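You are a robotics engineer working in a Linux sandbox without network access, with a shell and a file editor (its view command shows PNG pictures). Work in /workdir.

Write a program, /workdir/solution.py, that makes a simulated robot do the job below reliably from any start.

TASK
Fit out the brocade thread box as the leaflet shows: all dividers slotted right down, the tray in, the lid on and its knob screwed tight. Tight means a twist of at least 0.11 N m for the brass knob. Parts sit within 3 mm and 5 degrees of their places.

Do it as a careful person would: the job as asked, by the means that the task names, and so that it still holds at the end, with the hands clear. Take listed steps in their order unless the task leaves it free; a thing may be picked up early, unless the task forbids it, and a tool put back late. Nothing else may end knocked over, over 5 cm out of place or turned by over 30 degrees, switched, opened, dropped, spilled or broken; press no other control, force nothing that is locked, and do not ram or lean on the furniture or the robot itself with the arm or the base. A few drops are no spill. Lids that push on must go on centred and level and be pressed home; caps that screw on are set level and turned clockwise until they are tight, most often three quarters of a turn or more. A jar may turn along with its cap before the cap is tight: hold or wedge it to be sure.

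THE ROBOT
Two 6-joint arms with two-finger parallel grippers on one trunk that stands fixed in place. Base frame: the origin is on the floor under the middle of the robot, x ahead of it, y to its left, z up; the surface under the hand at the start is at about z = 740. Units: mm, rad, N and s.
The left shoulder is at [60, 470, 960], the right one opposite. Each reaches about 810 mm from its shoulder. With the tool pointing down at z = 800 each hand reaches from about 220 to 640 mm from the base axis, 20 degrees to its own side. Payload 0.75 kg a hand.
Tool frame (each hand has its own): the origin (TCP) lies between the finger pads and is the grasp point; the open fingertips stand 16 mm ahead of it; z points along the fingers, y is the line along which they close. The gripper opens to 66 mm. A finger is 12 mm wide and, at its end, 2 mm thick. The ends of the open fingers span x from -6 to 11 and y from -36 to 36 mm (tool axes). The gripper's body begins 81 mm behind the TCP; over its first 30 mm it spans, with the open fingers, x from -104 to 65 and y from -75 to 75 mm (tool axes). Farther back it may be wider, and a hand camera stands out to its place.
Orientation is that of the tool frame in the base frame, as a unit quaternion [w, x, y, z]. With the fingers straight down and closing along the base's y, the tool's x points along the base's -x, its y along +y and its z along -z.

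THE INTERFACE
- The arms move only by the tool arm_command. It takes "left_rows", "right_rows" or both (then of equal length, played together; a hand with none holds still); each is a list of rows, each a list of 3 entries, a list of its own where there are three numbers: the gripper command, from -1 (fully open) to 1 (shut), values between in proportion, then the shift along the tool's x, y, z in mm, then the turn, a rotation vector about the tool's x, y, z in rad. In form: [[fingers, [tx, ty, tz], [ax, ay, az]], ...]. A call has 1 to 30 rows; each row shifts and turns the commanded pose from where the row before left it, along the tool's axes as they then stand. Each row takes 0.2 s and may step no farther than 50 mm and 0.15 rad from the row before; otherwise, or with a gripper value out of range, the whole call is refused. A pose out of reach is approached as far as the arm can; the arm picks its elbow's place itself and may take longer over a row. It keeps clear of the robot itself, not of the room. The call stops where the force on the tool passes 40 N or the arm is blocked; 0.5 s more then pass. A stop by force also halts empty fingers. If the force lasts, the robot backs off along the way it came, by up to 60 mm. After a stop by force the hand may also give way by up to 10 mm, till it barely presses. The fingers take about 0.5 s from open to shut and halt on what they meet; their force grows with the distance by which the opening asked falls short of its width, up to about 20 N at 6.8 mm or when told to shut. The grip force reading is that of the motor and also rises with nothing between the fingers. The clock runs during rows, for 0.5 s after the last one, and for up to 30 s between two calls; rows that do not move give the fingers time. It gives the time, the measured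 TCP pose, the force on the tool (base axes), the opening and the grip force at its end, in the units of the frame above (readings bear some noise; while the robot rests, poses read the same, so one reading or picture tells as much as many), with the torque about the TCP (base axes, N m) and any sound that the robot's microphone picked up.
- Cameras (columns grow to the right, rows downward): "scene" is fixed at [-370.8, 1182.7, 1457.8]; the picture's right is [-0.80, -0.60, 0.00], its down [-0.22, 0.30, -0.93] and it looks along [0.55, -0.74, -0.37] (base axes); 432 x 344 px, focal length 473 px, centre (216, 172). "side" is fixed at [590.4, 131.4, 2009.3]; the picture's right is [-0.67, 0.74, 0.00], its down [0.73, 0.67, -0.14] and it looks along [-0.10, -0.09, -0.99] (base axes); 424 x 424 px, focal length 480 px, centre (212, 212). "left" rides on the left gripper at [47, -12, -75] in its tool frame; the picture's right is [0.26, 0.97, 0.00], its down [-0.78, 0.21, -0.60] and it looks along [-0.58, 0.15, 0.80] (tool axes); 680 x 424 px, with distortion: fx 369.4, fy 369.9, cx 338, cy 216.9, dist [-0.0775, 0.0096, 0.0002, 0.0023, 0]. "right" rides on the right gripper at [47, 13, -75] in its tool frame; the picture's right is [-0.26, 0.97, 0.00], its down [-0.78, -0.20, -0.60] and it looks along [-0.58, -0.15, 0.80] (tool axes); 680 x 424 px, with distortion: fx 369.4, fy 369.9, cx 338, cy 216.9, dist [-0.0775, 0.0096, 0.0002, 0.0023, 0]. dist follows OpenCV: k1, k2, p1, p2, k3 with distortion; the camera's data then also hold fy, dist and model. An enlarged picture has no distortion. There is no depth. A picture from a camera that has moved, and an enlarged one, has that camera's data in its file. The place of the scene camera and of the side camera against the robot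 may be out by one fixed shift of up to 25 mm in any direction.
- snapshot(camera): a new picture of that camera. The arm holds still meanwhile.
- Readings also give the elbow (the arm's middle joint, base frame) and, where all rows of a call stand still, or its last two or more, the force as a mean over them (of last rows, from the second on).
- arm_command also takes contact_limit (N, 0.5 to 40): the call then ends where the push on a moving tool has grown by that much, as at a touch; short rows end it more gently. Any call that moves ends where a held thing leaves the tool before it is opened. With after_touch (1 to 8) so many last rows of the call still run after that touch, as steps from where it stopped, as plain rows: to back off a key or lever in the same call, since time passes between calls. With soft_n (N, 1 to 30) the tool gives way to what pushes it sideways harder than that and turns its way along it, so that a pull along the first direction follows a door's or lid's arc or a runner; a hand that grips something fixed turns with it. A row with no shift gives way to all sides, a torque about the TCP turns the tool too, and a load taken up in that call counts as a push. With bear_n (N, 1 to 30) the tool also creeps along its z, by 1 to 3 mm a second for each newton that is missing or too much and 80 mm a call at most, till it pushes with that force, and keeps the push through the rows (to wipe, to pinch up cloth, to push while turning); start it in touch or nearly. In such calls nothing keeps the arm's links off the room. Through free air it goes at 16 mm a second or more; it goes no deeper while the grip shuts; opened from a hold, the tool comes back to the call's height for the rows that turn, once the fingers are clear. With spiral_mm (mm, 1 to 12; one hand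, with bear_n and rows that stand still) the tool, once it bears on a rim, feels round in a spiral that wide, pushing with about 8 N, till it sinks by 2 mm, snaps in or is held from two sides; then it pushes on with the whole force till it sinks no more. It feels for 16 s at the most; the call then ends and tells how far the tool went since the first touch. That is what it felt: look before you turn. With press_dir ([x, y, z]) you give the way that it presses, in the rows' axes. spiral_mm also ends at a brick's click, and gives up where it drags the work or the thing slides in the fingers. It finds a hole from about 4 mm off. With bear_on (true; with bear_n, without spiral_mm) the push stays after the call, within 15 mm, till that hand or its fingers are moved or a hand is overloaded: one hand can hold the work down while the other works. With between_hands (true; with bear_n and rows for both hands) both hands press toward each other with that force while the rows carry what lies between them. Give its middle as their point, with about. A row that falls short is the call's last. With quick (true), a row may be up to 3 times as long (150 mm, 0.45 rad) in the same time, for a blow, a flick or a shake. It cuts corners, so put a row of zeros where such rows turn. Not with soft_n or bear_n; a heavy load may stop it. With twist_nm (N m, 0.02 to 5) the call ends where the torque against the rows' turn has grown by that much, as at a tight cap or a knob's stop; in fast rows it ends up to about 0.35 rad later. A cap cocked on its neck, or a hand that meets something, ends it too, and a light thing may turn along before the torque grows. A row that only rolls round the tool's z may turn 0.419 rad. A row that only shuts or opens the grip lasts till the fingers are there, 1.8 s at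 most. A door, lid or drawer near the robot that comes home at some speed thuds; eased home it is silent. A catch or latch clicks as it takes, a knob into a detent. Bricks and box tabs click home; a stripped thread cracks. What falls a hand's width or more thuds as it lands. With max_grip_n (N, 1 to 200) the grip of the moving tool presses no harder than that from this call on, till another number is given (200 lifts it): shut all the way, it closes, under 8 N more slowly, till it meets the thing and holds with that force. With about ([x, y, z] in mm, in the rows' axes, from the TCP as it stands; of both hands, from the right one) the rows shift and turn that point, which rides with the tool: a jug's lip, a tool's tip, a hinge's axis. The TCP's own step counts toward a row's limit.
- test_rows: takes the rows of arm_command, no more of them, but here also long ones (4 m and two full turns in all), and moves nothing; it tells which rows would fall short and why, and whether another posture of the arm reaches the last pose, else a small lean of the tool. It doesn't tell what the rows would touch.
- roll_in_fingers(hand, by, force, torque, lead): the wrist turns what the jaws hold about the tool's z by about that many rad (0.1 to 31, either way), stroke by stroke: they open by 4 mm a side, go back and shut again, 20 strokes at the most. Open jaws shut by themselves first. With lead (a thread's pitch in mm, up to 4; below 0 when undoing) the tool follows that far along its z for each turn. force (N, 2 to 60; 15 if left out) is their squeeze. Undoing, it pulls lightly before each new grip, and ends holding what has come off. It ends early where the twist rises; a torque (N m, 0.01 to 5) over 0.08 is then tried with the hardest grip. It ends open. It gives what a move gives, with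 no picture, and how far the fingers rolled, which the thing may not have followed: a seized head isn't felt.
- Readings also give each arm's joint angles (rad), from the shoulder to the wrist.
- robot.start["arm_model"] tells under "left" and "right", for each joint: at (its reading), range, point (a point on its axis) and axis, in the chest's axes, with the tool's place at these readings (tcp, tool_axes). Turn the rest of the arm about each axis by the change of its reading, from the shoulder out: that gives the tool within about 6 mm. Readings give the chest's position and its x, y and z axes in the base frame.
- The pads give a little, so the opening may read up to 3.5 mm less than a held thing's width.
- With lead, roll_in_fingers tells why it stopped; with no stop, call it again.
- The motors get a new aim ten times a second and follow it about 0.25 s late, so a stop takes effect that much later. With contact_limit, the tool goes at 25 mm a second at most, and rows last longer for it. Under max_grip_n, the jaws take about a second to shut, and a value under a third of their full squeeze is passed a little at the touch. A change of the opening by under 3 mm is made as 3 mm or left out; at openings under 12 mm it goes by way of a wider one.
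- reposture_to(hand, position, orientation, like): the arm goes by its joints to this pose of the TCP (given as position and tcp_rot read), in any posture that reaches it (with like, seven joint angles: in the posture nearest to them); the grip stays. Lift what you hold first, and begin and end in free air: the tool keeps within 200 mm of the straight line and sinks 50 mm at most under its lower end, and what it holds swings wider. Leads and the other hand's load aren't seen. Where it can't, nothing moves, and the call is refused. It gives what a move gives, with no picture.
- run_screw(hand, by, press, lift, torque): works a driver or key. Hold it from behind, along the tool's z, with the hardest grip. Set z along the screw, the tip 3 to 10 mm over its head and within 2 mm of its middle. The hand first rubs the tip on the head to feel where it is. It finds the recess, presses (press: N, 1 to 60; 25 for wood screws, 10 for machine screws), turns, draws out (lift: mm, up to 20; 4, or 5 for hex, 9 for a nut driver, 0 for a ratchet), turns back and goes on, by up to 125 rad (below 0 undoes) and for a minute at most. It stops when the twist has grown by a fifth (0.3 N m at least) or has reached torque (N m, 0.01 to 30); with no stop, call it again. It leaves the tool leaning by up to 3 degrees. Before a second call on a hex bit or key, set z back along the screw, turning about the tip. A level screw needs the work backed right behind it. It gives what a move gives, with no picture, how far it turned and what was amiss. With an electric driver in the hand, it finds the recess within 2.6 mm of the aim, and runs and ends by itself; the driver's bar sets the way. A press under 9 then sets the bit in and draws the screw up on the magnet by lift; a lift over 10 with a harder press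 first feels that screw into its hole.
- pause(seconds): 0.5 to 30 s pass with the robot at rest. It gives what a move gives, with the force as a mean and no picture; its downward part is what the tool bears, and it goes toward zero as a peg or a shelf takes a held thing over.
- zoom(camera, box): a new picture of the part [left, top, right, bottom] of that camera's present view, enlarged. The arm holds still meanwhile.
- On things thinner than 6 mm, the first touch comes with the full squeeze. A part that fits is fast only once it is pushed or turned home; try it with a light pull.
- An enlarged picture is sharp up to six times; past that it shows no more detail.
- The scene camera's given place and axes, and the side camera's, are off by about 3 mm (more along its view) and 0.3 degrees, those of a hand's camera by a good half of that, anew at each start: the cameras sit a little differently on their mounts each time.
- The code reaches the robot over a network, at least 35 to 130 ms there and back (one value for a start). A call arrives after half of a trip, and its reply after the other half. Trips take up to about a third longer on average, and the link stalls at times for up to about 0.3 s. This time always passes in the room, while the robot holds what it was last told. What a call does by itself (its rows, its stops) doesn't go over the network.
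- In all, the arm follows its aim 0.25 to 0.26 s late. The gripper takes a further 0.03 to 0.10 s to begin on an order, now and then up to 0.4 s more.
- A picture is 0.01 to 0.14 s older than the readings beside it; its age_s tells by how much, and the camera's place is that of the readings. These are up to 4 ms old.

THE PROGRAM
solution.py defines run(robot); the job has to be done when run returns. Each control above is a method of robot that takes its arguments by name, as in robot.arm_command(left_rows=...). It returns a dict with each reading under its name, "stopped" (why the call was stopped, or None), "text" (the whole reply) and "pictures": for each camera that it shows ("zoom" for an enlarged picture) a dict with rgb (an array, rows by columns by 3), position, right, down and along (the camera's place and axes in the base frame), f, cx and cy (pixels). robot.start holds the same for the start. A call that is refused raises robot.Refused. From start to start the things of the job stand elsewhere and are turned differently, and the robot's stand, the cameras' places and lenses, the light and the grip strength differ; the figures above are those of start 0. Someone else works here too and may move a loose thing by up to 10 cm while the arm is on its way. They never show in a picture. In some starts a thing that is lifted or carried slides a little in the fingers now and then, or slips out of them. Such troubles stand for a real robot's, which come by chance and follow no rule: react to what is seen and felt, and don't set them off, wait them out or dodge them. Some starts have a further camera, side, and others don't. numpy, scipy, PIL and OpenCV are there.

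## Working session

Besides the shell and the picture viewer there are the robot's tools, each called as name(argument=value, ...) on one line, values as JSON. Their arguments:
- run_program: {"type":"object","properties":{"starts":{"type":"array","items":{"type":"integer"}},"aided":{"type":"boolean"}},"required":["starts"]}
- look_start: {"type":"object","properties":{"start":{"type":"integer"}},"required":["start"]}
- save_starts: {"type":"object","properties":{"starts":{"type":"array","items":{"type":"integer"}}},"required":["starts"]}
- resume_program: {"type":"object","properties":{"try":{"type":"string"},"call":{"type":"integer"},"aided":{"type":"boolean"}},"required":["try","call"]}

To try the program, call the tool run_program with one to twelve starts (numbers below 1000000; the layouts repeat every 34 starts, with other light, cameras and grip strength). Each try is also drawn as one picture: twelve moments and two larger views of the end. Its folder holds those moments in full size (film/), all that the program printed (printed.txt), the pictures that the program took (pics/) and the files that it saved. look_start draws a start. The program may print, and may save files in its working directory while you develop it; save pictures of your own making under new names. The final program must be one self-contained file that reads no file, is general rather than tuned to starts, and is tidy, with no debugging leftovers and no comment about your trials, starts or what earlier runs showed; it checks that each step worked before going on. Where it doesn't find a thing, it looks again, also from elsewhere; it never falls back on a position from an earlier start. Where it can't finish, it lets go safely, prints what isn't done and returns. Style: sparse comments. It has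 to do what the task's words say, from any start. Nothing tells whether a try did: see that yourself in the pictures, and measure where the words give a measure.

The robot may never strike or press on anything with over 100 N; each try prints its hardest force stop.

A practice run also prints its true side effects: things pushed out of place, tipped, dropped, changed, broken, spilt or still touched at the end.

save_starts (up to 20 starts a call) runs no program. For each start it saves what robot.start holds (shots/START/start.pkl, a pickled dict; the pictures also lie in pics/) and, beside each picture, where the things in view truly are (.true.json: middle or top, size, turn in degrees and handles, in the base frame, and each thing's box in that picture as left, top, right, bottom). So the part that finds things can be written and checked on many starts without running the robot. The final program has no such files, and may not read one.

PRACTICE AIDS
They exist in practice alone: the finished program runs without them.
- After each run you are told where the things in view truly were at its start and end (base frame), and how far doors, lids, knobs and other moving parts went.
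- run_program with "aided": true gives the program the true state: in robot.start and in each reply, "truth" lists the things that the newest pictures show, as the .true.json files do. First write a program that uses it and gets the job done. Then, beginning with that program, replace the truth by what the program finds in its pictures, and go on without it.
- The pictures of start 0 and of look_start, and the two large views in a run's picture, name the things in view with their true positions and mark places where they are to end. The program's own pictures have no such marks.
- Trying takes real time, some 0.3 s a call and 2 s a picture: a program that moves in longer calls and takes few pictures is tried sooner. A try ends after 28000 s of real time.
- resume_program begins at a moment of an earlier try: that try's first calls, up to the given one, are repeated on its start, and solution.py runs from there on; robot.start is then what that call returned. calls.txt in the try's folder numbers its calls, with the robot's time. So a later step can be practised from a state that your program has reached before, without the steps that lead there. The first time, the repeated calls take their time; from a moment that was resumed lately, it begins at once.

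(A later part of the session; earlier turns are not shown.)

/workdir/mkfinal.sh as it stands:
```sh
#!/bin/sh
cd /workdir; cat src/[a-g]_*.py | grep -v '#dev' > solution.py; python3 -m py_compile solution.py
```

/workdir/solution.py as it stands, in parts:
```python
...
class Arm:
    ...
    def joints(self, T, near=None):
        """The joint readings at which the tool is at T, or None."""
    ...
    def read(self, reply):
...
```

```bash
cd /workdir && cp -r src src_v14 && ./mkfinal.sh && wc solution.py && python3 - <<'E'
import ast,re,collections
s=open('solution.py').read(); t=ast.parse(s)
print('long lines', [(i+1,len(l)) for i,l in enumerate(s.split('\n')) if len(l)>125])
words=collections.Counter(re.findall(r'[A-Za-z_]\w*', s))
defs=set()
for n in ast.walk(t):
    if isinstance(n,(ast.FunctionDef,ast.ClassDef)): defs.add(n.name)
    if isinstance(n,ast.Name) and isinstance(n.ctx,ast.Store): defs.add(n.id)
    if isinstance(n,ast.Attribute) and isinstance(n.ctx,ast.Store): defs.add(n.attr)
    if isinstance(n,ast.alias): defs.add(n.asname or n.name)
    if isinstance(n,ast.arg): defs.add(n.arg)
print('used once', sorted(d for d in defs if words[d]<2))
# unused locals and args
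for f in ast.walk(t):
    if isinstance(f,ast.FunctionDef):
        st={n.id for n in ast.walk(f) if isinstance(n,ast.Name) and isinstance(n.ctx,ast.Store)}|{a.arg for a in f.args.args}
        ld={n.id for n in ast.walk(f) if isinstance(n,ast.Name) and isinstance(n.ctx,ast.Load)}
        u=st-ld-{'_','self'}
        if u: print(f.name,u)
import builtins
loads={n.id for n in ast.walk(t) if isinstance(n,ast.Name) and isinstance(n.ctx,ast.Load)}
hs={n.name for n in ast.walk(t) if isinstance(n,ast.ExceptHandler)}
print('undefined', loads-defs-set(dir(builtins))-hs)
print('blank runs', [i for i,m in enumerate(re.finditer(r'\n\n\n\n',s))], re.findall(r':\n\n\n', s))
print(re.findall(r'.*(?:\blog\(|truth|open\(|checkpoint|dev\b).*', s))
E
grep -n "#" solution.py | cut -c1-170
```

```text
  2259  14297 109748 solution.py
long lines [(415, 130), (557, 127), (583, 126), (1083, 127), (1195, 128), (1245, 126), (1345, 129), (1473, 129), (1474, 127), (2088, 128)]
used once ['run']
box_places {'mask'}
undefined set()
blank runs [] []
['        log = np.log(view.smooth + 25)', '        colours.append(np.log(view.smooth[y, x] + 8))', '    log = np.log(view.smooth + 4)', '    hole, around = np.log(view.smooth[y, x, 0] + 8).transpose(1, 0, 2)', '    slot, *beside = np.log(view.smooth[y, x] + 8)']
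15:# ---------------------------------------------------------------- geometry
116:# ---------------------------------------------------------------- the parts
125:# The tilts in degrees at which the knob can come to rest.
130:# The knob's neck and head, each a stack of rings.
303:# The solid parts of a hand that holds something thin, in the tool's frame.
308:# ---------------------------------------------------------------- vision
310:# What the left hand's fingers cover of its own camera's view, at unit distance; the right hand is its mirror image.
399:        # Normals point toward the first face if it shows, else toward the part.
424:            # A glint or the pattern on a dark part has more dark beyond it; its outline has not.
645:# ---------------------------------------------------------------- the arms
650:# Likely size of the unknowns: six joint offsets, four joints' bend under weight, the camera's shift and turn.
937:# ---------------------------------------------------------------- the work cell
941:# The board's outline in the frame of its rack, whose x points toward the box.
944:# For each part that is searched for: the steps in mm and degrees, the slack in pixels, and the least score, count and tint.
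1300:# ---------------------------------------------------------------- handling
1306:# Where a hand looks from, against its grasp, before it takes a divider from the other.
1310:# For each part: the height of what is pinched, how deep the fingers take it, its width between them,
1311:# the most that they may lean, and how far over its seat it has to pass.
1318:# How far the hand can lean over flat ground, toward its camera and away from it.
1320:# For each divider: the height in its base at which it enters its slots, and how askew it passes the box's rim.
1325:# Twists in N m: the first is enough if the fingers then slip, the second is aimed at.
1327:# How far the hand aims below a knob that it turns, so that it keeps the lid down.
1587:        # With the fingertips 5 mm over where the card's top belongs, they shut on nothing once it is down.
1631:            # A long side that has stayed as high as the rim rides on it.
1651:        # The dark lid shows its edges only well clear of the dark box.
1747:                # The box may have turned along with the knob.
1822:# ---------------------------------------------------------------- the job
1824:# The near end of the rack's outer rail, by which the board is drawn, and the radius at which its friction acts.
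1826:# The room that the hands need between the box and other things.
2133:        # The seats farthest from the watching hand come first, so that no divider hides the next.
```

run_program(starts=[1010,1011,1012,1013,1014,1015,1016,1017,1018,1019])

```text
start 1010: the program ran to its end; ended at 1530 s after 750 calls; force stops 0; side effects: none; picture: runs/082_start1010/film.png
truly, at the start (base frame, mm): low divider middle [365.0, 250.0, 757.0], turned -90.0 degrees; cross divider middle [405.0, 250.0, 766.0], turned -90.0 degrees; low divider middle [445.0, 250.0, 757.0], turned -90.0 degrees; cross divider middle [485.0, 250.0, 766.0], turned -90.0 degrees; long divider middle [525.0, 250.0, 766.0], turned -90.0 degrees; low divider middle [565.0, 250.0, 757.0], turned -90.0 degrees; cross divider middle [605.0, 250.0, 766.0], turned -90.0 degrees; long divider middle [645.0, 250.0, 766.0], turned -90.0 degrees; lift-out tray middle [415.0, -270.0, 759.0], turned -87.0 degrees; brocade lid middle [595.0, -270.0, 768.0], turned -92.0 degrees; brass knob middle [355.0, -93.0, 755.0], turned 47.0 degrees; brocade thread box middle [525.0, -10.0, 785.0], turned -90.0 degrees; cartonnage board middle [505.0, -10.0, 749.0], turned -90.0 degrees
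truly, at the end (base frame, mm): low divider middle [345.0, -46.0, 805.0], turned -24.0 degrees; cross divider middle [344.0, -46.0, 770.0], turned -27.0 degrees; low divider middle [366.0, -4.0, 804.0], turned -27.0 degrees; cross divider middle [366.0, -5.0, 770.0], turned -27.0 degrees; long divider middle [346.0, 6.0, 770.0], turned -117.0 degrees; low divider middle [387.0, 38.0, 805.0], turned -27.0 degrees; cross divider middle [387.0, 38.0, 770.0], turned -27.0 degrees; long divider middle [385.0, -14.0, 770.0], turned -117.0 degrees; lift-out tray middle [366.0, -4.0, 803.0], turned -117.0 degrees; brocade lid middle [366.0, -4.0, 828.0], turned -117.0 degrees; brass knob middle [366.0, -4.0, 838.0], turned -90.0 degrees
All parts are fitted and the knob is tight.

start 1011: the program ran to its end; ended at 1530 s after 745 calls; force stops 0; side effects: none; picture: runs/082_start1011/film.png
truly, at the start (base frame, mm): low divider middle [465.0, 300.0, 757.0], turned -90.0 degrees; cross divider middle [505.0, 300.0, 766.0], turned -90.0 degrees; low divider middle [545.0, 300.0, 757.0], turned -90.0 degrees; cross divider middle [585.0, 300.0, 766.0], turned -90.0 degrees; long divider middle [625.0, 300.0, 766.0], turned -90.0 degrees; low divider middle [665.0, 300.0, 757.0], turned -90.0 degrees; cross divider middle [705.0, 300.0, 766.0], turned -90.0 degrees; long divider middle [745.0, 300.0, 766.0], turned -90.0 degrees; lift-out tray middle [515.0, -220.0, 759.0], turned -87.0 degrees; brocade lid middle [695.0, -220.0, 768.0], turned -92.0 degrees; brass knob middle [453.0, 25.0, 755.0], turned -99.0 degrees; brocade thread box middle [625.0, 40.0, 785.0], turned -90.0 degrees; cartonnage board middle [605.0, 40.0, 749.0],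 turned -90.0 degrees
truly, at the end (base frame, mm): low divider middle [460.0, -35.0, 804.0], turned 159.0 degrees; cross divider middle [459.0, -35.0, 770.0], turned -21.0 degrees; low divider middle [476.0, 10.0, 805.0], turned -21.0 degrees; cross divider middle [475.0, 9.0, 770.0], turned -21.0 degrees; long divider middle [455.0, 17.0, 770.0], turned -111.0 degrees; low divider middle [493.0, 54.0, 804.0], turned -21.0 degrees; cross divider middle [491.0, 53.0, 770.0], turned -21.0 degrees; long divider middle [495.0, 1.0, 770.0], turned -111.0 degrees; lift-out tray middle [476.0, 9.0, 803.0], turned -111.0 degrees; brocade lid middle [476.0, 10.0, 828.0], turned -111.0 degrees; brass knob middle [476.0, 10.0, 838.0], turned 122.0 degrees
All parts are fitted and the knob is tight.

start 1012: the program ran to its end; ended at 1477 s after 719 calls; force stops 0; side effects: none; picture: runs/082_start1012/film.png
truly, at the start (base frame, mm): low divider middle [415.0, 300.0, 757.0], turned -90.0 degrees; cross divider middle [455.0, 300.0, 766.0], turned -90.0 degrees; low divider middle [495.0, 300.0, 757.0], turned -90.0 degrees; cross divider middle [535.0, 300.0, 766.0], turned -90.0 degrees; long divider middle [575.0, 300.0, 766.0], turned -90.0 degrees; low divider middle [615.0, 300.0, 757.0], turned -90.0 degrees; cross divider middle [655.0, 300.0, 766.0], turned -90.0 degrees; long divider middle [695.0, 300.0, 766.0], turned -90.0 degrees; lift-out tray middle [465.0, -220.0, 759.0], turned -87.0 degrees; brocade lid middle [645.0, -220.0, 768.0], turned -92.0 degrees; brass knob middle [378.0, -80.0, 755.0], turned 72.0 degrees; brocade thread box middle [575.0, 40.0, 785.0], turned -90.0 degrees; cartonnage board middle [555.0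, 40.0, 749.0], turned -90.0 degrees
truly, at the end (base frame, mm): low divider middle [413.0, 24.0, 804.0], turned -24.0 degrees; cross divider middle [413.0, 25.0, 770.0], turned -24.0 degrees; low divider middle [431.0, 67.0, 804.0], turned -23.0 degrees; cross divider middle [431.0, 68.0, 770.0], turned -23.0 degrees; long divider middle [411.0, 77.0, 770.0], turned -112.0 degrees; low divider middle [448.0, 111.0, 804.0], turned -22.0 degrees; cross divider middle [448.0, 112.0, 770.0], turned -23.0 degrees; long divider middle [450.0, 60.0, 770.0], turned -112.0 degrees; lift-out tray middle [430.0, 67.0, 803.0], turned -112.0 degrees; brocade lid middle [432.0, 68.0, 828.0], turned -112.0 degrees; brass knob middle [432.0, 68.0, 838.0], turned 7.0 degrees
All parts are fitted and the knob is tight.

start 1013: the program ran to its end; ended at 1384 s after 672 calls; force stops 0; side effects: none; picture: runs/082_start1013/film.png
truly, at the start (base frame, mm): low divider middle [315.0, 250.0, 757.0], turned -90.0 degrees; cross divider middle [355.0, 250.0, 766.0], turned -90.0 degrees; low divider middle [395.0, 250.0, 757.0], turned -90.0 degrees; cross divider middle [435.0, 250.0, 766.0], turned -90.0 degrees; long divider middle [475.0, 250.0, 766.0], turned -90.0 degrees; low divider middle [515.0, 250.0, 757.0], turned -90.0 degrees; cross divider middle [555.0, 250.0, 766.0], turned -90.0 degrees; long divider middle [595.0, 250.0, 766.0], turned -90.0 degrees; lift-out tray middle [365.0, -270.0, 759.0], turned -87.0 degrees; brocade lid middle [545.0, -270.0, 768.0], turned -92.0 degrees; brass knob middle [297.0, -133.0, 755.0], turned 142.0 degrees; brocade thread box middle [475.0, -10.0, 785.0], turned -90.0 degrees; cartonnage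 board middle [455.0, -10.0, 749.0], turned -90.0 degrees
truly, at the end (base frame, mm): low divider middle [330.0, -23.0, 804.0], turned -25.0 degrees; cross divider middle [329.0, -24.0, 770.0], turned -24.0 degrees; low divider middle [348.0, 20.0, 805.0], turned -25.0 degrees; cross divider middle [348.0, 19.0, 770.0], turned -24.0 degrees; long divider middle [329.0, 28.0, 770.0], turned -114.0 degrees; low divider middle [369.0, 64.0, 804.0], turned -24.0 degrees; cross divider middle [368.0, 62.0, 770.0], turned -24.0 degrees; long divider middle [368.0, 10.0, 770.0], turned -114.0 degrees; lift-out tray middle [349.0, 20.0, 803.0], turned -114.0 degrees; brocade lid middle [348.0, 21.0, 828.0], turned -115.0 degrees; brass knob middle [348.0, 21.0, 838.0], turned 7.0 degrees
All parts are fitted and the knob is tight.

start 1014: the program ran to its end; ended at 1499 s after 746 calls; force stops 0; side effects: none; picture: runs/082_start1014/film.png
truly, at the start (base frame, mm): low divider middle [315.0, 350.0, 757.0], turned -90.0 degrees; cross divider middle [355.0, 350.0, 766.0], turned -90.0 degrees; low divider middle [395.0, 350.0, 757.0], turned -90.0 degrees; cross divider middle [435.0, 350.0, 766.0], turned -90.0 degrees; long divider middle [475.0, 350.0, 766.0], turned -90.0 degrees; low divider middle [515.0, 350.0, 757.0], turned -90.0 degrees; cross divider middle [555.0, 350.0, 766.0], turned -90.0 degrees; long divider middle [595.0, 350.0, 766.0], turned -90.0 degrees; lift-out tray middle [365.0, -170.0, 759.0], turned -87.0 degrees; brocade lid middle [545.0, -170.0, 768.0], turned -92.0 degrees; brass knob middle [286.0, 6.0, 755.0], turned -95.0 degrees; brocade thread box middle [475.0, 90.0, 785.0], turned -90.0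 degrees; cartonnage board middle [455.0, 90.0, 749.0], turned -90.0 degrees
truly, at the end (base frame, mm): low divider middle [326.0, -17.0, 804.0], turned 179.0 degrees; cross divider middle [325.0, -17.0, 770.0], turned 179.0 degrees; low divider middle [326.0, 30.0, 804.0], turned -2.0 degrees; cross divider middle [326.0, 30.0, 770.0], turned -1.0 degrees; long divider middle [305.0, 31.0, 770.0], turned -91.0 degrees; low divider middle [327.0, 77.0, 804.0], turned -1.0 degrees; cross divider middle [327.0, 78.0, 770.0], turned 0.0 degrees; long divider middle [348.0, 31.0, 770.0], turned -91.0 degrees; lift-out tray middle [326.0, 30.0, 803.0], turned -91.0 degrees; brocade lid middle [326.0, 31.0, 828.0], turned -92.0 degrees; brass knob middle [326.0, 31.0, 838.0], turned 123.0 degrees
Looking for the knob again: a part slipped out of the left hand.
All parts are fitted and the knob is tight.

start 1015: the program ran to its end; ended at 1496 s after 724 calls; force stops 0; side effects: none; picture: runs/082_start1015/film.png
truly, at the start (base frame, mm): low divider middle [365.0, 150.0, 757.0], turned -90.0 degrees; cross divider middle [405.0, 150.0, 766.0], turned -90.0 degrees; low divider middle [445.0, 150.0, 757.0], turned -90.0 degrees; cross divider middle [485.0, 150.0, 766.0], turned -90.0 degrees; long divider middle [525.0, 150.0, 766.0], turned -90.0 degrees; low divider middle [565.0, 150.0, 757.0], turned -90.0 degrees; cross divider middle [605.0, 150.0, 766.0], turned -90.0 degrees; long divider middle [645.0, 150.0, 766.0], turned -90.0 degrees; lift-out tray middle [415.0, -370.0, 759.0], turned -87.0 degrees; brocade lid middle [595.0, -370.0, 768.0], turned -92.0 degrees; brass knob middle [371.0, -228.0, 755.0], turned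 -2.0 degrees; brocade thread box middle [525.0, -110.0, 785.0], turned -90.0 degrees; cartonnage board middle [505.0, -110.0, 749.0], turned -90.0 degrees
truly, at the end (base frame, mm): low divider middle [353.0, -90.0, 804.0], turned -24.0 degrees; cross divider middle [354.0, -89.0, 770.0], turned -24.0 degrees; low divider middle [372.0, -48.0, 805.0], turned -25.0 degrees; cross divider middle [373.0, -46.0, 770.0], turned -24.0 degrees; long divider middle [353.0, -38.0, 770.0], turned -114.0 degrees; low divider middle [392.0, -5.0, 804.0], turned -24.0 degrees; cross divider middle [392.0, -4.0, 770.0], turned -24.0 degrees; long divider middle [393.0, -56.0, 770.0], turned -114.0 degrees; lift-out tray middle [372.0, -47.0, 803.0], turned 65.0 degrees; brocade lid middle [374.0, -46.0, 828.0], turned -115.0 degrees; brass knob middle [374.0, -46.0, 838.0], turned -127.0 degrees
All parts are fitted and the knob is tight.

start 1016: the program ran to its end; ended at 1470 s after 729 calls; force stops 0; side effects: none; picture: runs/082_start1016/film.png
truly, at the start (base frame, mm): low divider middle [365.0, 250.0, 757.0], turned -90.0 degrees; cross divider middle [405.0, 250.0, 766.0], turned -90.0 degrees; low divider middle [445.0, 250.0, 757.0], turned -90.0 degrees; cross divider middle [485.0, 250.0, 766.0], turned -90.0 degrees; long divider middle [525.0, 250.0, 766.0], turned -90.0 degrees; low divider middle [565.0, 250.0, 757.0], turned -90.0 degrees; cross divider middle [605.0, 250.0, 766.0], turned -90.0 degrees; long divider middle [645.0, 250.0, 766.0], turned -90.0 degrees; lift-out tray middle [398.0, -361.0, 759.0], turned 103.0 degrees; brocade lid middle [595.0, -270.0, 768.0], turned -92.0 degrees; brass knob middle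 [334.0, -128.0, 755.0], turned 92.0 degrees; brocade thread box middle [525.0, -10.0, 785.0], turned -90.0 degrees; cartonnage board middle [505.0, -10.0, 749.0], turned -90.0 degrees
truly, at the end (base frame, mm): low divider middle [368.0, -18.0, 804.0], turned -23.0 degrees; cross divider middle [367.0, -17.0, 770.0], turned -23.0 degrees; low divider middle [386.0, 26.0, 805.0], turned -20.0 degrees; cross divider middle [385.0, 26.0, 770.0], turned -23.0 degrees; long divider middle [365.0, 34.0, 770.0], turned -113.0 degrees; low divider middle [404.0, 69.0, 804.0], turned -23.0 degrees; cross divider middle [403.0, 69.0, 770.0], turned -23.0 degrees; long divider middle [405.0, 18.0, 770.0], turned -113.0 degrees; lift-out tray middle [386.0, 26.0, 803.0], turned 67.0 degrees; brocade lid middle [386.0, 27.0, 828.0], turned -113.0 degrees; brass knob middle [386.0, 27.0, 838.0], turned -21.0 degrees
All parts are fitted and the knob is tight.

start 1017: the program ran to its end; ended at 1488 s after 726 calls; force stops 1, the hardest at 40 N; side effects: none; picture: runs/082_start1017/film.png
truly, at the start (base frame, mm): low divider middle [365.0, 250.0, 757.0], turned -90.0 degrees; cross divider middle [405.0, 250.0, 766.0], turned -90.0 degrees; low divider middle [445.0, 250.0, 757.0], turned -90.0 degrees; cross divider middle [485.0, 250.0, 766.0], turned -90.0 degrees; long divider middle [525.0, 250.0, 766.0], turned -90.0 degrees; low divider middle [565.0, 250.0, 757.0], turned -90.0 degrees; cross divider middle [605.0, 250.0, 766.0], turned -90.0 degrees; long divider middle [645.0, 250.0, 766.0], turned -90.0 degrees; lift-out tray middle [415.0, -270.0, 759.0], turned -87.0 degrees; brocade lid middle [595.0, -270.0, 768.0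], turned -92.0 degrees; brass knob middle [362.0, -100.0, 755.0], turned 83.0 degrees; brocade thread box middle [525.0, -10.0, 785.0], turned -90.0 degrees; cartonnage board middle [505.0, -10.0, 749.0], turned -90.0 degrees
truly, at the end (base frame, mm): low divider middle [342.0, -43.0, 804.0], turned -26.0 degrees; cross divider middle [342.0, -42.0, 770.0], turned -26.0 degrees; low divider middle [363.0, 0.0, 804.0], turned -26.0 degrees; cross divider middle [363.0, 0.0, 770.0], turned -26.0 degrees; long divider middle [344.0, 9.0, 770.0], turned -116.0 degrees; low divider middle [384.0, 41.0, 804.0], turned -26.0 degrees; cross divider middle [384.0, 42.0, 770.0], turned -26.0 degrees; long divider middle [382.0, -10.0, 770.0], turned -116.0 degrees; lift-out tray middle [363.0, -1.0, 803.0], turned -116.0 degrees; brocade lid middle [362.0, -1.0, 828.0], turned -116.0 degrees; brass knob middle [362.0, -1.0, 838.0], turned -114.0 degrees
All parts are fitted and the knob is tight.

start 1018: the program ran to its end; ended at 1569 s after 752 calls; force stops 0; side effects: none; picture: runs/082_start1018/film.png
truly, at the start (base frame, mm): low divider middle [465.0, 300.0, 757.0], turned -90.0 degrees; cross divider middle [505.0, 300.0, 766.0], turned -90.0 degrees; low divider middle [545.0, 300.0, 757.0], turned -90.0 degrees; cross divider middle [585.0, 300.0, 766.0], turned -90.0 degrees; long divider middle [625.0, 300.0, 766.0], turned -90.0 degrees; low divider middle [665.0, 300.0, 757.0], turned -90.0 degrees; cross divider middle [705.0, 300.0, 766.0], turned -90.0 degrees; long divider middle [745.0, 300.0, 766.0], turned -90.0 degrees; lift-out tray middle [487.0, -277.0, 759.0], turned 78.0 degrees; brocade lid middle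 [695.0, -220.0, 768.0], turned -92.0 degrees; brass knob middle [452.0, -20.0, 755.0], turned 140.0 degrees; brocade thread box middle [625.0, 40.0, 785.0], turned -90.0 degrees; cartonnage board middle [605.0, 40.0, 749.0], turned -90.0 degrees
truly, at the end (base frame, mm): low divider middle [461.0, -41.0, 804.0], turned 154.0 degrees; cross divider middle [460.0, -42.0, 770.0], turned 154.0 degrees; low divider middle [482.0, 1.0, 804.0], turned -26.0 degrees; cross divider middle [481.0, 1.0, 770.0], turned -26.0 degrees; long divider middle [462.0, 10.0, 770.0], turned -116.0 degrees; low divider middle [503.0, 44.0, 805.0], turned -24.0 degrees; cross divider middle [501.0, 43.0, 770.0], turned -26.0 degrees; long divider middle [500.0, -9.0, 770.0], turned -116.0 degrees; lift-out tray middle [482.0, 1.0, 803.0], turned 64.0 degrees; brocade lid middle [482.0, 0.0, 828.0], turned -116.0 degrees; brass knob middle [482.0, 0.0, 838.0], turned -76.0 degrees
All parts are fitted and the knob is tight.

start 1019: the program ran to its end; ended at 1424 s after 702 calls; force stops 0; side effects: none; picture: runs/082_start1019/film.png
truly, at the start (base frame, mm): low divider middle [315.0, 250.0, 757.0], turned -90.0 degrees; cross divider middle [355.0, 250.0, 766.0], turned -90.0 degrees; low divider middle [395.0, 250.0, 757.0], turned -90.0 degrees; cross divider middle [435.0, 250.0, 766.0], turned -90.0 degrees; long divider middle [475.0, 250.0, 766.0], turned -90.0 degrees; low divider middle [515.0, 250.0, 757.0], turned -90.0 degrees; cross divider middle [555.0, 250.0, 766.0], turned -90.0 degrees; long divider middle [595.0, 250.0, 766.0], turned -90.0 degrees; lift-out tray middle [349.0, -290.0, 759.0], turned -69.0 degrees; brocade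 lid middle [545.0, -270.0, 768.0], turned -92.0 degrees; brass knob middle [301.0, -143.0, 755.0], turned 19.0 degrees; brocade thread box middle [475.0, -10.0, 785.0], turned -90.0 degrees; cartonnage board middle [455.0, -10.0, 749.0], turned -90.0 degrees
truly, at the end (base frame, mm): low divider middle [323.0, -22.0, 804.0], turned -24.0 degrees; cross divider middle [322.0, -23.0, 770.0], turned -24.0 degrees; low divider middle [342.0, 21.0, 804.0], turned -24.0 degrees; cross divider middle [341.0, 20.0, 770.0], turned -24.0 degrees; long divider middle [321.0, 29.0, 770.0], turned -114.0 degrees; low divider middle [361.0, 63.0, 804.0], turned -24.0 degrees; cross divider middle [359.0, 63.0, 770.0], turned -24.0 degrees; long divider middle [360.0, 11.0, 770.0], turned -114.0 degrees; lift-out tray middle [342.0, 20.0, 803.0], turned 66.0 degrees; brocade lid middle [341.0, 19.0, 828.0], turned -114.0 degrees; brass knob middle [341.0, 19.0, 838.0], turned -114.0 degrees
All parts are fitted and the knob is tight.
```

```bash
cd /workdir; cp solution.py final_b.py; ls runs/082_start1017 runs/082_start1017/film; ls runs/082_start1017/pics | wc -l; grep -v "s arm_command$\|s pause$\|s zoom$\|s snapshot$" runs/082_start1017/calls.txt | head; cat runs/082_start1017/printed.txt; python3 - <<'E'
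import pickle
j=pickle.load(open('/workdir/runs/082_start1017/joints.pkl','rb')) if __import__('os').path.exists('/workdir/runs/082_start1017/joints.pkl') else None
print(type(j))
E
```

```text
runs/082_start1017:
calls.txt
film
film.png
pics
printed.txt
solution.py

runs/082_start1017/film:
00_0s.png
01_38s.png
02_91s.png
03_149s.png
04_243s.png
05_339s.png
06_534s.png
07_740s.png
08_912s.png
09_1066s.png
10_1326s.png
11_1488s.png
230
All parts are fitted and the knob is tight.
<class 'NoneType'>
```

View /workdir/runs/082_start1017/film.png

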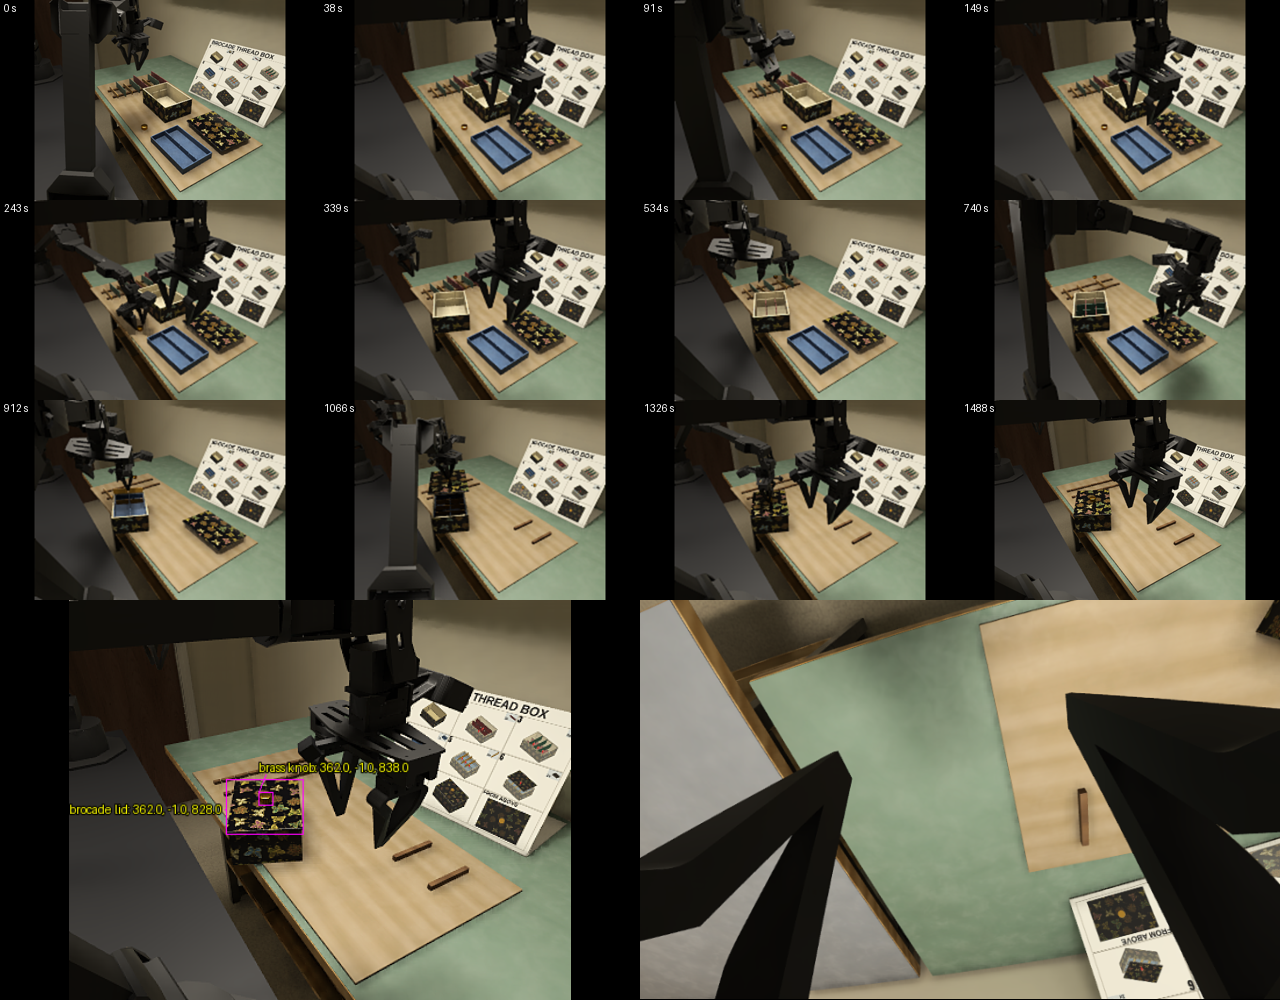

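```bash
cd /workdir && cat > probe.py <<'E'
def run(robot):
    s = robot.start
    print('stopped:', s.get('stopped'), s.get('text', '')[:300].replace('\n', ' '))
    t = robot.snapshot(camera='scene').get('truth') or []
    for a in t:
        print(a['name'], {k: v for k, v in a.items() if k not in ('name', 'box', 'size')})
E
cp probe.py solution.py; tail -2 runs/082_start1017/calls.txt; ls runs/082_start1017/pics | head -8; python3 - <<'E'
L=[l.split() for l in open('/workdir/runs/082_start1017/calls.txt')]
L=[l for l in L if l[0].isdigit()]
t0=0; out=''
for l in L:
    t=float(l[1]); 
    if l[3]=='arm_command': out+=' %.1f'%(t-t0)
    elif l[3] in('zoom','snapshot'): out+=' [%s%s]\n'%(l[3][0],l[0]) if len(out.split('\n')[-1])>60 else ' [%s%s]'%(l[3][0],l[0])
    t0=t
print(out)
E
```

```text
725 1485.2 s arm_command
726 1487.5 s arm_command
000_left.json
000_left.png
000_right.json
000_right.png
000_scene.json
000_scene.png
000_side.json
000_side.png
 3.8 2.2 [s4] 2.1 [s7] 2.4 [s10] 3.2 1.8 [s14] 2.0 [s17] 2.4 [s20] 5.4 [s23]
 4.4 3.6 [s27] 2.8 [s30] 4.2 [s33] 4.9 [s36] 3.8 [s39] 2.3 [s42] 4.7 [s45]
 3.3 [s48] 4.2 3.4 [s52] 4.2 [s55] 4.9 [s58] 4.7 [s61] 3.9 [s64] 2.3 [s67]
 5.1 [s70] 3.3 [s73] 13.6 2.8 [s77] 7.3 [s80] 9.3 2.0 [s84] 6.8 [s87]
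 3.7 [z90] 3.2 [z93] 4.1 [z96] 7.8 2.2 [s100] 3.3 1.0 3.0 3.3 1.0 1.6 2.4 1.0 1.6 1.6 2.3 3.6 [s114]
 4.3 5.0 [z118] 2.7 [z121] 1.1 3.2 2.7 2.6 3.0 1.0 2.5 1.8 5.8 3.2 2.6 2.2 0.9 1.6 1.6 3.8 5.2 1.0 3.0 2.7 2.6 3.4 1.0 6.6 0.7 1.0 1.6 1.2 4.8 3.3 [s153]
 1.7 [s156] 2.7 [s159] 4.1 [s162] 4.9 [s165] 3.9 [s168] 2.5 [s171] 3.7 3.2 [s175]
 2.9 [s178] 3.9 [s181] 4.7 [s184] 3.9 [s187] 2.6 [s190] 9.4 2.6 3.2 [z195]
 3.3 [z198] 1.5 3.2 2.6 3.6 0.9 2.8 1.8 3.4 3.2 2.6 [z210] 3.0 3.8 2.5 4.0 [z216]
 2.7 2.6 2.6 2.6 1.2 0.9 1.6 1.2 [z226] 3.5 [z229] 3.2 [z232] 1.1 3.2 2.6 2.5 3.6 1.0 2.8 1.7 3.0 3.2 [z244]
 2.9 3.8 3.8 [z249] 2.7 2.6 2.6 2.6 1.0 0.9 1.6 1.2 [z259] 3.7 [z262]
 3.4 [z265] 1.2 3.2 2.6 2.6 3.6 2.5 1.4 2.8 1.8 3.0 3.2 [z278] 2.8 3.8 2.5 4.0 [z284]
 3.8 2.6 2.5 2.6 2.6 2.6 0.9 3.0 2.6 1.0 1.6 1.1 [z298] 3.1 [z301] 3.2 [z304]
 1.3 3.1 2.6 3.6 1.0 2.8 1.8 2.9 3.2 2.6 [z316] 2.9 3.8 2.6 4.0 [z322]
 3.6 2.5 1.0 3.0 1.0 1.6 1.1 [z331] 3.3 [z334] 3.3 [z337] 1.1 3.2 2.5 3.6 1.0 2.8 1.7 3.2 3.2 2.6 [z349]
 3.2 3.7 2.6 4.0 [z355] 3.5 2.6 0.9 3.0 1.0 1.6 1.2 [z364] 3.1 2.6 3.3 [z369]
 3.0 [z372] 1.3 3.2 2.6 3.2 2.6 [s379] 1.1 2.6 1.8 3.0 2.6 [z386] 4.0 2.5 [z390]
 3.8 3.4 5.6 3.4 2.5 4.6 [z398] 4.2 1.0 1.6 1.2 [z404] 3.3 2.6 3.4 [z409]
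 3.5 [z412] 1.1 3.1 2.6 3.0 1.0 2.9 1.7 3.2 3.2 [z423] 3.7 2.6 2.6 0.9 2.6 1.0 1.0 1.5 3.2 2.6 2.6 2.6 0.9 1.0 1.6 1.2 [z441]
 3.4 [z444] 3.5 [z447] 1.0 3.2 3.0 2.6 0.8 2.8 1.8 3.2 3.2 2.6 [z459]
 3.7 2.6 1.0 2.5 2.6 1.0 1.0 1.6 3.1 2.6 2.6 2.6 1.0 0.9 1.6 1.2 [z477]
 3.5 [z480] 3.5 [z483] 1.0 3.2 2.6 2.6 3.0 0.9 2.8 1.8 3.4 3.2 2.6 [z496]
 3.7 2.5 2.6 2.6 1.0 2.6 2.5 1.0 1.0 1.5 3.4 2.6 2.6 1.0 0.9 1.6 1.2 [z515]
 3.2 2.6 3.2 [z520] 3.1 [z523] 1.0 3.2 2.6 2.5 3.0 2.6 1.0 2.6 1.6 3.3 2.6 [z536]
 4.7 2.2 2.9 3.0 3.0 0.8 1.6 1.5 4.7 2.4 2.6 [z549] 4.9 4.8 2.6 [z554]
 5.0 2.8 [z558] 2.5 [z561] 1.1 3.2 2.6 2.9 1.4 2.8 1.8 4.0 0.7 3.4 3.0 2.6 4.0 0.9 0.8 2.8 2.6 2.6 2.6 0.9 1.0 1.4 2.6 2.5 2.6 2.6 1.0 2.0 3.7 1.2 [s593]
 1.3 [s596] 1.6 [s599] 1.4 [s602] 4.8 2.8 2.7 3.4 2.6 3.2 6.1 [s611]
 3.6 [s614] 3.4 0.9 1.8 2.6 1.6 1.2 0.8 9.0 0.8 3.4 2.7 2.7 2.6 2.6 1.6 1.2 0.8 10.6 1.3 3.5 2.6 1.6 0.8 0.7 10.6 0.8 3.4 2.6 2.5 2.1 0.8 0.7 9.4 1.3 3.4 2.5 1.6 0.8 0.8 10.2 1.2 3.4 2.6 2.5 1.6 1.3 0.8 10.1 1.3 3.4 2.6 2.7 2.5 1.6 1.3 0.8 4.0 0.8 1.8 2.5 2.6 2.6 0.8 0.7 0.8 1.6 1.3 0.7 0.8 0.8 0.8 1.2 4.0 3.0 [s690]
 1.7 [s693] 1.6 [s696] 1.4 [s699] 2.0 4.6 4.8 2.6 [z705] 5.0 4.8 2.7 [z710]
 3.4 [s713] 3.3 1.0 2.9 2.6 2.6 3.2 1.0 1.3 2.4 1.0 1.6 1.6 2.3
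```

resume_program(try="082_start1017", call=726, aided=true)

```text
start 1017: the program ran to its end; ended at 1488 s after 1 calls; force stops 1, the hardest at 40 N; side effects: none; picture: runs/083_start1017/film.png
truly, at the start (base frame, mm): low divider middle [365.0, 250.0, 757.0], turned -90.0 degrees; cross divider middle [405.0, 250.0, 766.0], turned -90.0 degrees; low divider middle [445.0, 250.0, 757.0], turned -90.0 degrees; cross divider middle [485.0, 250.0, 766.0], turned -90.0 degrees; long divider middle [525.0, 250.0, 766.0], turned -90.0 degrees; low divider middle [565.0, 250.0, 757.0], turned -90.0 degrees; cross divider middle [605.0, 250.0, 766.0], turned -90.0 degrees; long divider middle [645.0, 250.0, 766.0], turned -90.0 degrees; lift-out tray middle [415.0, -270.0, 759.0], turned -87.0 degrees; brocade lid middle [595.0, -270.0, 768.0], turned -92.0 degrees; brass knob middle [362.0, -100.0, 755.0], turned 83.0 degrees; brocade thread box middle [525.0, -10.0, 785.0], turned -90.0 degrees; cartonnage board middle [505.0, -10.0, 749.0], turned -90.0 degrees
truly, at the end (base frame, mm): low divider middle [342.0, -43.0, 804.0], turned -26.0 degrees; cross divider middle [342.0, -42.0, 770.0], turned -26.0 degrees; low divider middle [363.0, 0.0, 804.0], turned -26.0 degrees; cross divider middle [363.0, 0.0, 770.0], turned -26.0 degrees; long divider middle [344.0, 9.0, 770.0], turned -116.0 degrees; low divider middle [384.0, 41.0, 804.0], turned -26.0 degrees; cross divider middle [384.0, 42.0, 770.0], turned -26.0 degrees; long divider middle [382.0, -10.0, 770.0], turned -116.0 degrees; lift-out tray middle [363.0, -1.0, 803.0], turned -116.0 degrees; brocade lid middle [362.0, -1.0, 828.0], turned -116.0 degrees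; brass knob middle [362.0, -1.0, 838.0], turned -114.0 degrees
stopped: None t: 1487.5 left_position: [281.1, 436.5, 1051.3] left_tcp_rot: [-0.004, 0.029, 1.0, -0.004] left_force: [1.4, -0.4, 0.0] left_ft_torque: [0.01, -0.06, 0.04] left_opening: 65.8 left_grip_force: 0.0 left_joint angles: [0.143, -0.443, 0.0, 2.032, 0.007, 1.56, 0.086] left_elbow: [-14.0, 481.0, 1257.1] ri
low divider {'centre': [342.0, -43.0, 804.0], 'yaw': -26.0, 'tilt': 0, 'foot_top_z': [793.0, 815.0]}
cross divider {'centre': [342.0, -42.0, 770.0], 'yaw': -26.0, 'tilt': 0, 'foot_top_z': [750.0, 790.0]}
low divider {'centre': [363.0, 0.0, 804.0], 'yaw': -26.0, 'tilt': 0, 'foot_top_z': [793.0, 815.0]}
cross divider {'centre': [363.0, 0.0, 770.0], 'yaw': -26.0, 'tilt': 0, 'foot_top_z': [750.0, 790.0]}
long divider {'centre': [344.0, 9.0, 770.0], 'yaw': -116.0, 'tilt': 0, 'foot_top_z': [750.0, 790.0]}
low divider {'centre': [384.0, 41.0, 804.0], 'yaw': -26.0, 'tilt': 0, 'foot_top_z': [793.0, 815.0]}
cross divider {'centre': [384.0, 42.0, 770.0], 'yaw': -26.0, 'tilt': 0, 'foot_top_z': [750.0, 790.0]}
long divider {'centre': [382.0, -10.0, 770.0], 'yaw': -116.0, 'tilt': 0, 'foot_top_z': [750.0, 790.0]}
lift-out tray {'centre': [363.0, -1.0, 803.0], 'yaw': -116.0, 'tilt': 0, 'foot_top_z': [790.0, 816.0]}
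brocade lid {'centre': [362.0, -1.0, 828.0], 'yaw': -116.0, 'tilt': 0, 'foot_top_z': [818.0, 838.0]}
brass knob {'centre': [362.0, -1.0, 838.0], 'yaw': -114.0, 'tilt': 0, 'foot_top_z': [829.0, 847.0]}
```

```bash
cd /workdir && cat > probe.py <<'E'
def run(robot):
    s = robot.start
    print('stopped:', s.get('stopped'), s['left_force'], s['right_force'])
E
cp probe.py solution.py; cmp final_b.py runs/082_start1017/solution.py && echo same; sed -n 380,404p runs/082_start1017/calls.txt | tr '\n' ';'
```

```text
same
380 760.3 s arm_command;381 762.9 s arm_command;382 764.7 s arm_command;383 767.7 s arm_command;384 770.3 s arm_command;385 771.4 s pause;386 771.5 s zoom;387 775.5 s arm_command;388 778.0 s arm_command;389 779.2 s pause;390 779.3 s zoom;391 783.1 s arm_command;392 786.5 s arm_command;393 792.1 s arm_command;394 795.5 s arm_command;395 798.0 s arm_command;396 802.6 s arm_command;397 803.8 s pause;398 803.9 s zoom;399 808.1 s arm_command;400 809.1 s arm_command;401 810.7 s arm_command;402 811.9 s arm_command;403 813.1 s pause;404 813.1 s zoom;
```

resume_program(try="082_start1017", call=404, aided=true)

```text
start 1017: the program ran to its end; ended at 813 s after 0 calls; force stops 0; side effects: none; picture: runs/084_start1017/film.png
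truly, at the start (base frame, mm): low divider middle [365.0, 250.0, 757.0], turned -90.0 degrees; cross divider middle [405.0, 250.0, 766.0], turned -90.0 degrees; low divider middle [445.0, 250.0, 757.0], turned -90.0 degrees; cross divider middle [485.0, 250.0, 766.0], turned -90.0 degrees; long divider middle [525.0, 250.0, 766.0], turned -90.0 degrees; low divider middle [565.0, 250.0, 757.0], turned -90.0 degrees; cross divider middle [605.0, 250.0, 766.0], turned -90.0 degrees; long divider middle [645.0, 250.0, 766.0], turned -90.0 degrees; lift-out tray middle [415.0, -270.0, 759.0], turned -87.0 degrees; brocade lid middle [595.0, -270.0, 768.0], turned -92.0 degrees; brass knob middle [362.0, -100.0, 755.0], turned 83.0 degrees; brocade thread box middle [525.0, -10.0, 785.0], turned -90.0 degrees; cartonnage board middle [505.0, -10.0, 749.0], turned -90.0 degrees
truly, at the end (base frame, mm): low divider middle [330.0, 251.0, 757.0], turned -87.0 degrees; cross divider middle [328.0, -43.0, 770.0], turned -23.0 degrees; low divider middle [410.0, 255.0, 757.0], turned -87.0 degrees; cross divider middle [347.0, 0.0, 770.0], turned -22.0 degrees; long divider middle [327.0, 9.0, 770.0], turned -113.0 degrees; low divider middle [530.0, 260.0, 757.0], turned -87.0 degrees; cross divider middle [365.0, 44.0, 770.0], turned -23.0 degrees; long divider middle [366.0, -8.0, 770.0], turned -113.0 degrees; lift-out tray middle [345.0, -1.0, 803.0], turned -113.0 degrees; brocade lid middle [583.0, -258.0, 768.0], turned -89.0 degrees; brass knob middle [546.0, 372.0, 755.0], turned 78.0 degrees; brocade thread box middle [346.0, 0.0, 785.0], turned -113.0 degrees; cartonnage board middle [482.0, -2.0, 749.0], turned -87.0 degrees
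stopped: None [-0.1, 0.0, -0.2] [0.7, 0.3, -2.4]
```

resume_program(try="082_start1017", call=614, aided=true)

```text
start 1017: the program ran to its end; ended at 1232 s after 0 calls; force stops 1, the hardest at 40 N; side effects: tbox knob is still touched; picture: runs/085_start1017/film.png
truly, at the start (base frame, mm): low divider middle [365.0, 250.0, 757.0], turned -90.0 degrees; cross divider middle [405.0, 250.0, 766.0], turned -90.0 degrees; low divider middle [445.0, 250.0, 757.0], turned -90.0 degrees; cross divider middle [485.0, 250.0, 766.0], turned -90.0 degrees; long divider middle [525.0, 250.0, 766.0], turned -90.0 degrees; low divider middle [565.0, 250.0, 757.0], turned -90.0 degrees; cross divider middle [605.0, 250.0, 766.0], turned -90.0 degrees; long divider middle [645.0, 250.0, 766.0], turned -90.0 degrees; lift-out tray middle [415.0, -270.0, 759.0], turned -87.0 degrees; brocade lid middle [595.0, -270.0, 768.0], turned -92.0 degrees; brass knob middle [362.0, -100.0, 755.0], turned 83.0 degrees; brocade thread box middle [525.0, -10.0, 785.0], turned -90.0 degrees; cartonnage board middle [505.0, -10.0, 749.0], turned -90.0 degrees
truly, at the end (base frame, mm): low divider middle [327.0, -45.0, 804.0], turned -23.0 degrees; low divider middle [346.0, -2.0, 804.0], turned -23.0 degrees; low divider middle [364.0, 41.0, 804.0], turned -23.0 degrees; lift-out tray middle [346.0, -2.0, 803.0], turned -113.0 degrees; brocade lid middle [345.0, -1.0, 829.0], turned -113.0 degrees; brass knob middle [345.0, -1.0, 845.0], turned 157.0 degrees; brocade thread box middle [345.0, -2.0, 785.0], turned -113.0 degrees; cartonnage board middle [483.0, -2.0, 749.0], turned -88.0 degrees
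stopped: None [2.1, -3.7, -3.0] [0.1, -0.6, -0.3]
```

resume_program(try="082_start1017", call=537, aided=true)

```text
start 1017: the program ran to its end; ended at 1073 s after 0 calls; force stops 0; side effects: tbox lid is still touched; picture: runs/086_start1017/film.png
truly, at the start (base frame, mm): low divider middle [365.0, 250.0, 757.0], turned -90.0 degrees; cross divider middle [405.0, 250.0, 766.0], turned -90.0 degrees; low divider middle [445.0, 250.0, 757.0], turned -90.0 degrees; cross divider middle [485.0, 250.0, 766.0], turned -90.0 degrees; long divider middle [525.0, 250.0, 766.0], turned -90.0 degrees; low divider middle [565.0, 250.0, 757.0], turned -90.0 degrees; cross divider middle [605.0, 250.0, 766.0], turned -90.0 degrees; long divider middle [645.0, 250.0, 766.0], turned -90.0 degrees; lift-out tray middle [415.0, -270.0, 759.0], turned -87.0 degrees; brocade lid middle [595.0, -270.0, 768.0], turned -92.0 degrees; brass knob middle [362.0, -100.0, 755.0], turned 83.0 degrees; brocade thread box middle [525.0, -10.0, 785.0], turned -90.0 degrees; cartonnage board middle [505.0, -10.0, 749.0], turned -90.0 degrees
truly, at the end (base frame, mm): low divider middle [330.0, -43.0, 804.0], turned -23.0 degrees; low divider middle [348.0, -1.0, 805.0], turned -23.0 degrees; low divider middle [367.0, 43.0, 804.0], turned -23.0 degrees; lift-out tray middle [348.0, 0.0, 803.0], turned -113.0 degrees; brocade lid middle [350.0, 0.0, 849.0], turned -113.0 degrees; brass knob middle [548.0, 372.0, 755.0], turned 77.0 degrees; brocade thread box middle [348.0, 0.0, 785.0], turned -113.0 degrees; cartonnage board middle [483.0, -2.0, 749.0], turned -88.0 degrees
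stopped: None [-0.2, -0.4, 0.0] [-0.4, -1.2, -1.7]
```

resume_program(try="082_start1017", call=567, aided=true)

```text
start 1017: the program ran to its end; ended at 1139 s after 0 calls; force stops 0; side effects: tbox knob is still touched; picture: runs/087_start1017/film.png
truly, at the start (base frame, mm): low divider middle [365.0, 250.0, 757.0], turned -90.0 degrees; cross divider middle [405.0, 250.0, 766.0], turned -90.0 degrees; low divider middle [445.0, 250.0, 757.0], turned -90.0 degrees; cross divider middle [485.0, 250.0, 766.0], turned -90.0 degrees; long divider middle [525.0, 250.0, 766.0], turned -90.0 degrees; low divider middle [565.0, 250.0, 757.0], turned -90.0 degrees; cross divider middle [605.0, 250.0, 766.0], turned -90.0 degrees; long divider middle [645.0, 250.0, 766.0], turned -90.0 degrees; lift-out tray middle [415.0, -270.0, 759.0], turned -87.0 degrees; brocade lid middle [595.0, -270.0, 768.0], turned -92.0 degrees; brass knob middle [362.0, -100.0, 755.0], turned 83.0 degrees; brocade thread box middle [525.0, -10.0, 785.0], turned -90.0 degrees; cartonnage board middle [505.0, -10.0, 749.0], turned -90.0 degrees
truly, at the end (base frame, mm): low divider middle [328.0, -46.0, 804.0], turned -23.0 degrees; low divider middle [346.0, -3.0, 805.0], turned -23.0 degrees; low divider middle [365.0, 41.0, 804.0], turned -23.0 degrees; lift-out tray middle [346.0, -3.0, 803.0], turned -113.0 degrees; brocade lid middle [345.0, -2.0, 828.0], turned -113.0 degrees; brass knob middle [545.0, 372.0, 771.0], turned 77.0 degrees; cartonnage board middle [483.0, -2.0, 749.0], turned -88.0 degrees; brocade thread box middle [346.0, -3.0, 785.0], turned -113.0 degrees
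stopped: None [-2.8, 0.5, -1.4] [-0.7, -0.7, 0.2]
```

resume_program(try="082_start1017", call=574, aided=true)

```text
start 1017: the program ran to its end; ended at 1159 s after 0 calls; force stops 0; side effects: tbox knob is still touched; picture: runs/088_start1017/film.png
truly, at the start (base frame, mm): low divider middle [365.0, 250.0, 757.0], turned -90.0 degrees; cross divider middle [405.0, 250.0, 766.0], turned -90.0 degrees; low divider middle [445.0, 250.0, 757.0], turned -90.0 degrees; cross divider middle [485.0, 250.0, 766.0], turned -90.0 degrees; long divider middle [525.0, 250.0, 766.0], turned -90.0 degrees; low divider middle [565.0, 250.0, 757.0], turned -90.0 degrees; cross divider middle [605.0, 250.0, 766.0], turned -90.0 degrees; long divider middle [645.0, 250.0, 766.0], turned -90.0 degrees; lift-out tray middle [415.0, -270.0, 759.0], turned -87.0 degrees; brocade lid middle [595.0, -270.0, 768.0], turned -92.0 degrees; brass knob middle [362.0, -100.0, 755.0], turned 83.0 degrees; brocade thread box middle [525.0, -10.0, 785.0], turned -90.0 degrees; cartonnage board middle [505.0, -10.0, 749.0], turned -90.0 degrees
truly, at the end (base frame, mm): brocade lid middle [345.0, -2.0, 828.0], turned -113.0 degrees; brass knob middle [327.0, 28.0, 838.0], turned 22.0 degrees; brocade thread box middle [346.0, -3.0, 785.0], turned -113.0 degrees; cartonnage board middle [484.0, -2.0, 749.0], turned -88.0 degrees
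stopped: None [-0.3, -0.5, 9.5] [-0.4, -0.7, 0.5]
```

```bash
cd /workdir && for k in stood down turned; do echo $k; grep -h "KNOB $k" runs/079*/log.txt runs/080*/log.txt | sed 's/.*t[0-9.]* \(\[[^]]*\]\).*/\1/' | tr -d '[]' | awk '{printf "%.0f ", $3} END{print ""}'; done; sed -n 566,614p runs/082_start1017/calls.txt | awk '{printf "%s:%.1f%s ", $1, $2-t, substr($4,1,1); t=$2}'
```

```text
stood
0 1 -0 2 -1 -0 -0 5 4 3 2 2 9 4 2 -1 -1 1 2 2 10 
down
1 -1 0 2 0 2 6 3 -2 -0 4 -1 -1 3 2 1 3 5 5 4 4 -2 -2 -1 3 -3 
turned
4 2 -2 -2 1 -2 1 5 -2 -0 -2 -2 -2 4 -1 -1 0 -3 0 6 2 -0 -3 -1 -0 -3 
566:1135.2a 567:2.8a 568:1.8a 569:4.0a 570:0.7a 571:3.4a 572:3.0a 573:2.6a 574:4.0a 575:0.9a 576:0.8a 577:2.8a 578:2.6a 579:2.6a 580:2.6a 581:0.9a 582:1.0a 583:1.4a 584:2.6a 585:2.5a 586:2.6a 587:2.6a 588:1.0a 589:2.0a 590:3.7a 591:1.2a 592:1.2p 593:0.1s 594:1.3a 595:1.2p 596:0.1s 597:1.6a 598:1.2p 599:0.0s 600:1.4a 601:1.2p 602:0.1s 603:4.8a 604:2.8a 605:2.7a 606:3.4a 607:2.6a 608:3.2a 609:6.1a 610:1.2p 611:0.1s 612:3.6a 613:1.2p 614:0.1s 
```

resume_program(try="082_start1017", call=608, aided=true)

```text
start 1017: the program ran to its end; ended at 1221 s after 0 calls; force stops 0; side effects: tbox knob is still touched; picture: runs/089_start1017/film.png
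truly, at the start (base frame, mm): low divider middle [365.0, 250.0, 757.0], turned -90.0 degrees; cross divider middle [405.0, 250.0, 766.0], turned -90.0 degrees; low divider middle [445.0, 250.0, 757.0], turned -90.0 degrees; cross divider middle [485.0, 250.0, 766.0], turned -90.0 degrees; long divider middle [525.0, 250.0, 766.0], turned -90.0 degrees; low divider middle [565.0, 250.0, 757.0], turned -90.0 degrees; cross divider middle [605.0, 250.0, 766.0], turned -90.0 degrees; long divider middle [645.0, 250.0, 766.0], turned -90.0 degrees; lift-out tray middle [415.0, -270.0, 759.0], turned -87.0 degrees; brocade lid middle [595.0, -270.0, 768.0], turned -92.0 degrees; brass knob middle [362.0, -100.0, 755.0], turned 83.0 degrees; brocade thread box middle [525.0, -10.0, 785.0], turned -90.0 degrees; cartonnage board middle [505.0, -10.0, 749.0], turned -90.0 degrees
truly, at the end (base frame, mm): brocade lid middle [345.0, -2.0, 828.0], turned -113.0 degrees; brass knob middle [345.0, 0.0, 847.0], turned -111.0 degrees; brocade thread box middle [346.0, -3.0, 785.0], turned -113.0 degrees; cartonnage board middle [484.0, -2.0, 749.0], turned -88.0 degrees
stopped: None [-2.9, 3.9, -0.2] [-0.1, -0.7, 0.5]
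```

```bash
cd /workdir && cat > probe.py <<'E'
def run(robot):
    s = robot.start
    print('stopped:', s.get('stopped'), s['left_force'], s['left_ft_torque'], s['left_opening'], s['left_position'])
    print(s.get('text', '')[:900])
E
cp probe.py solution.py
```

```text
(no output)
```

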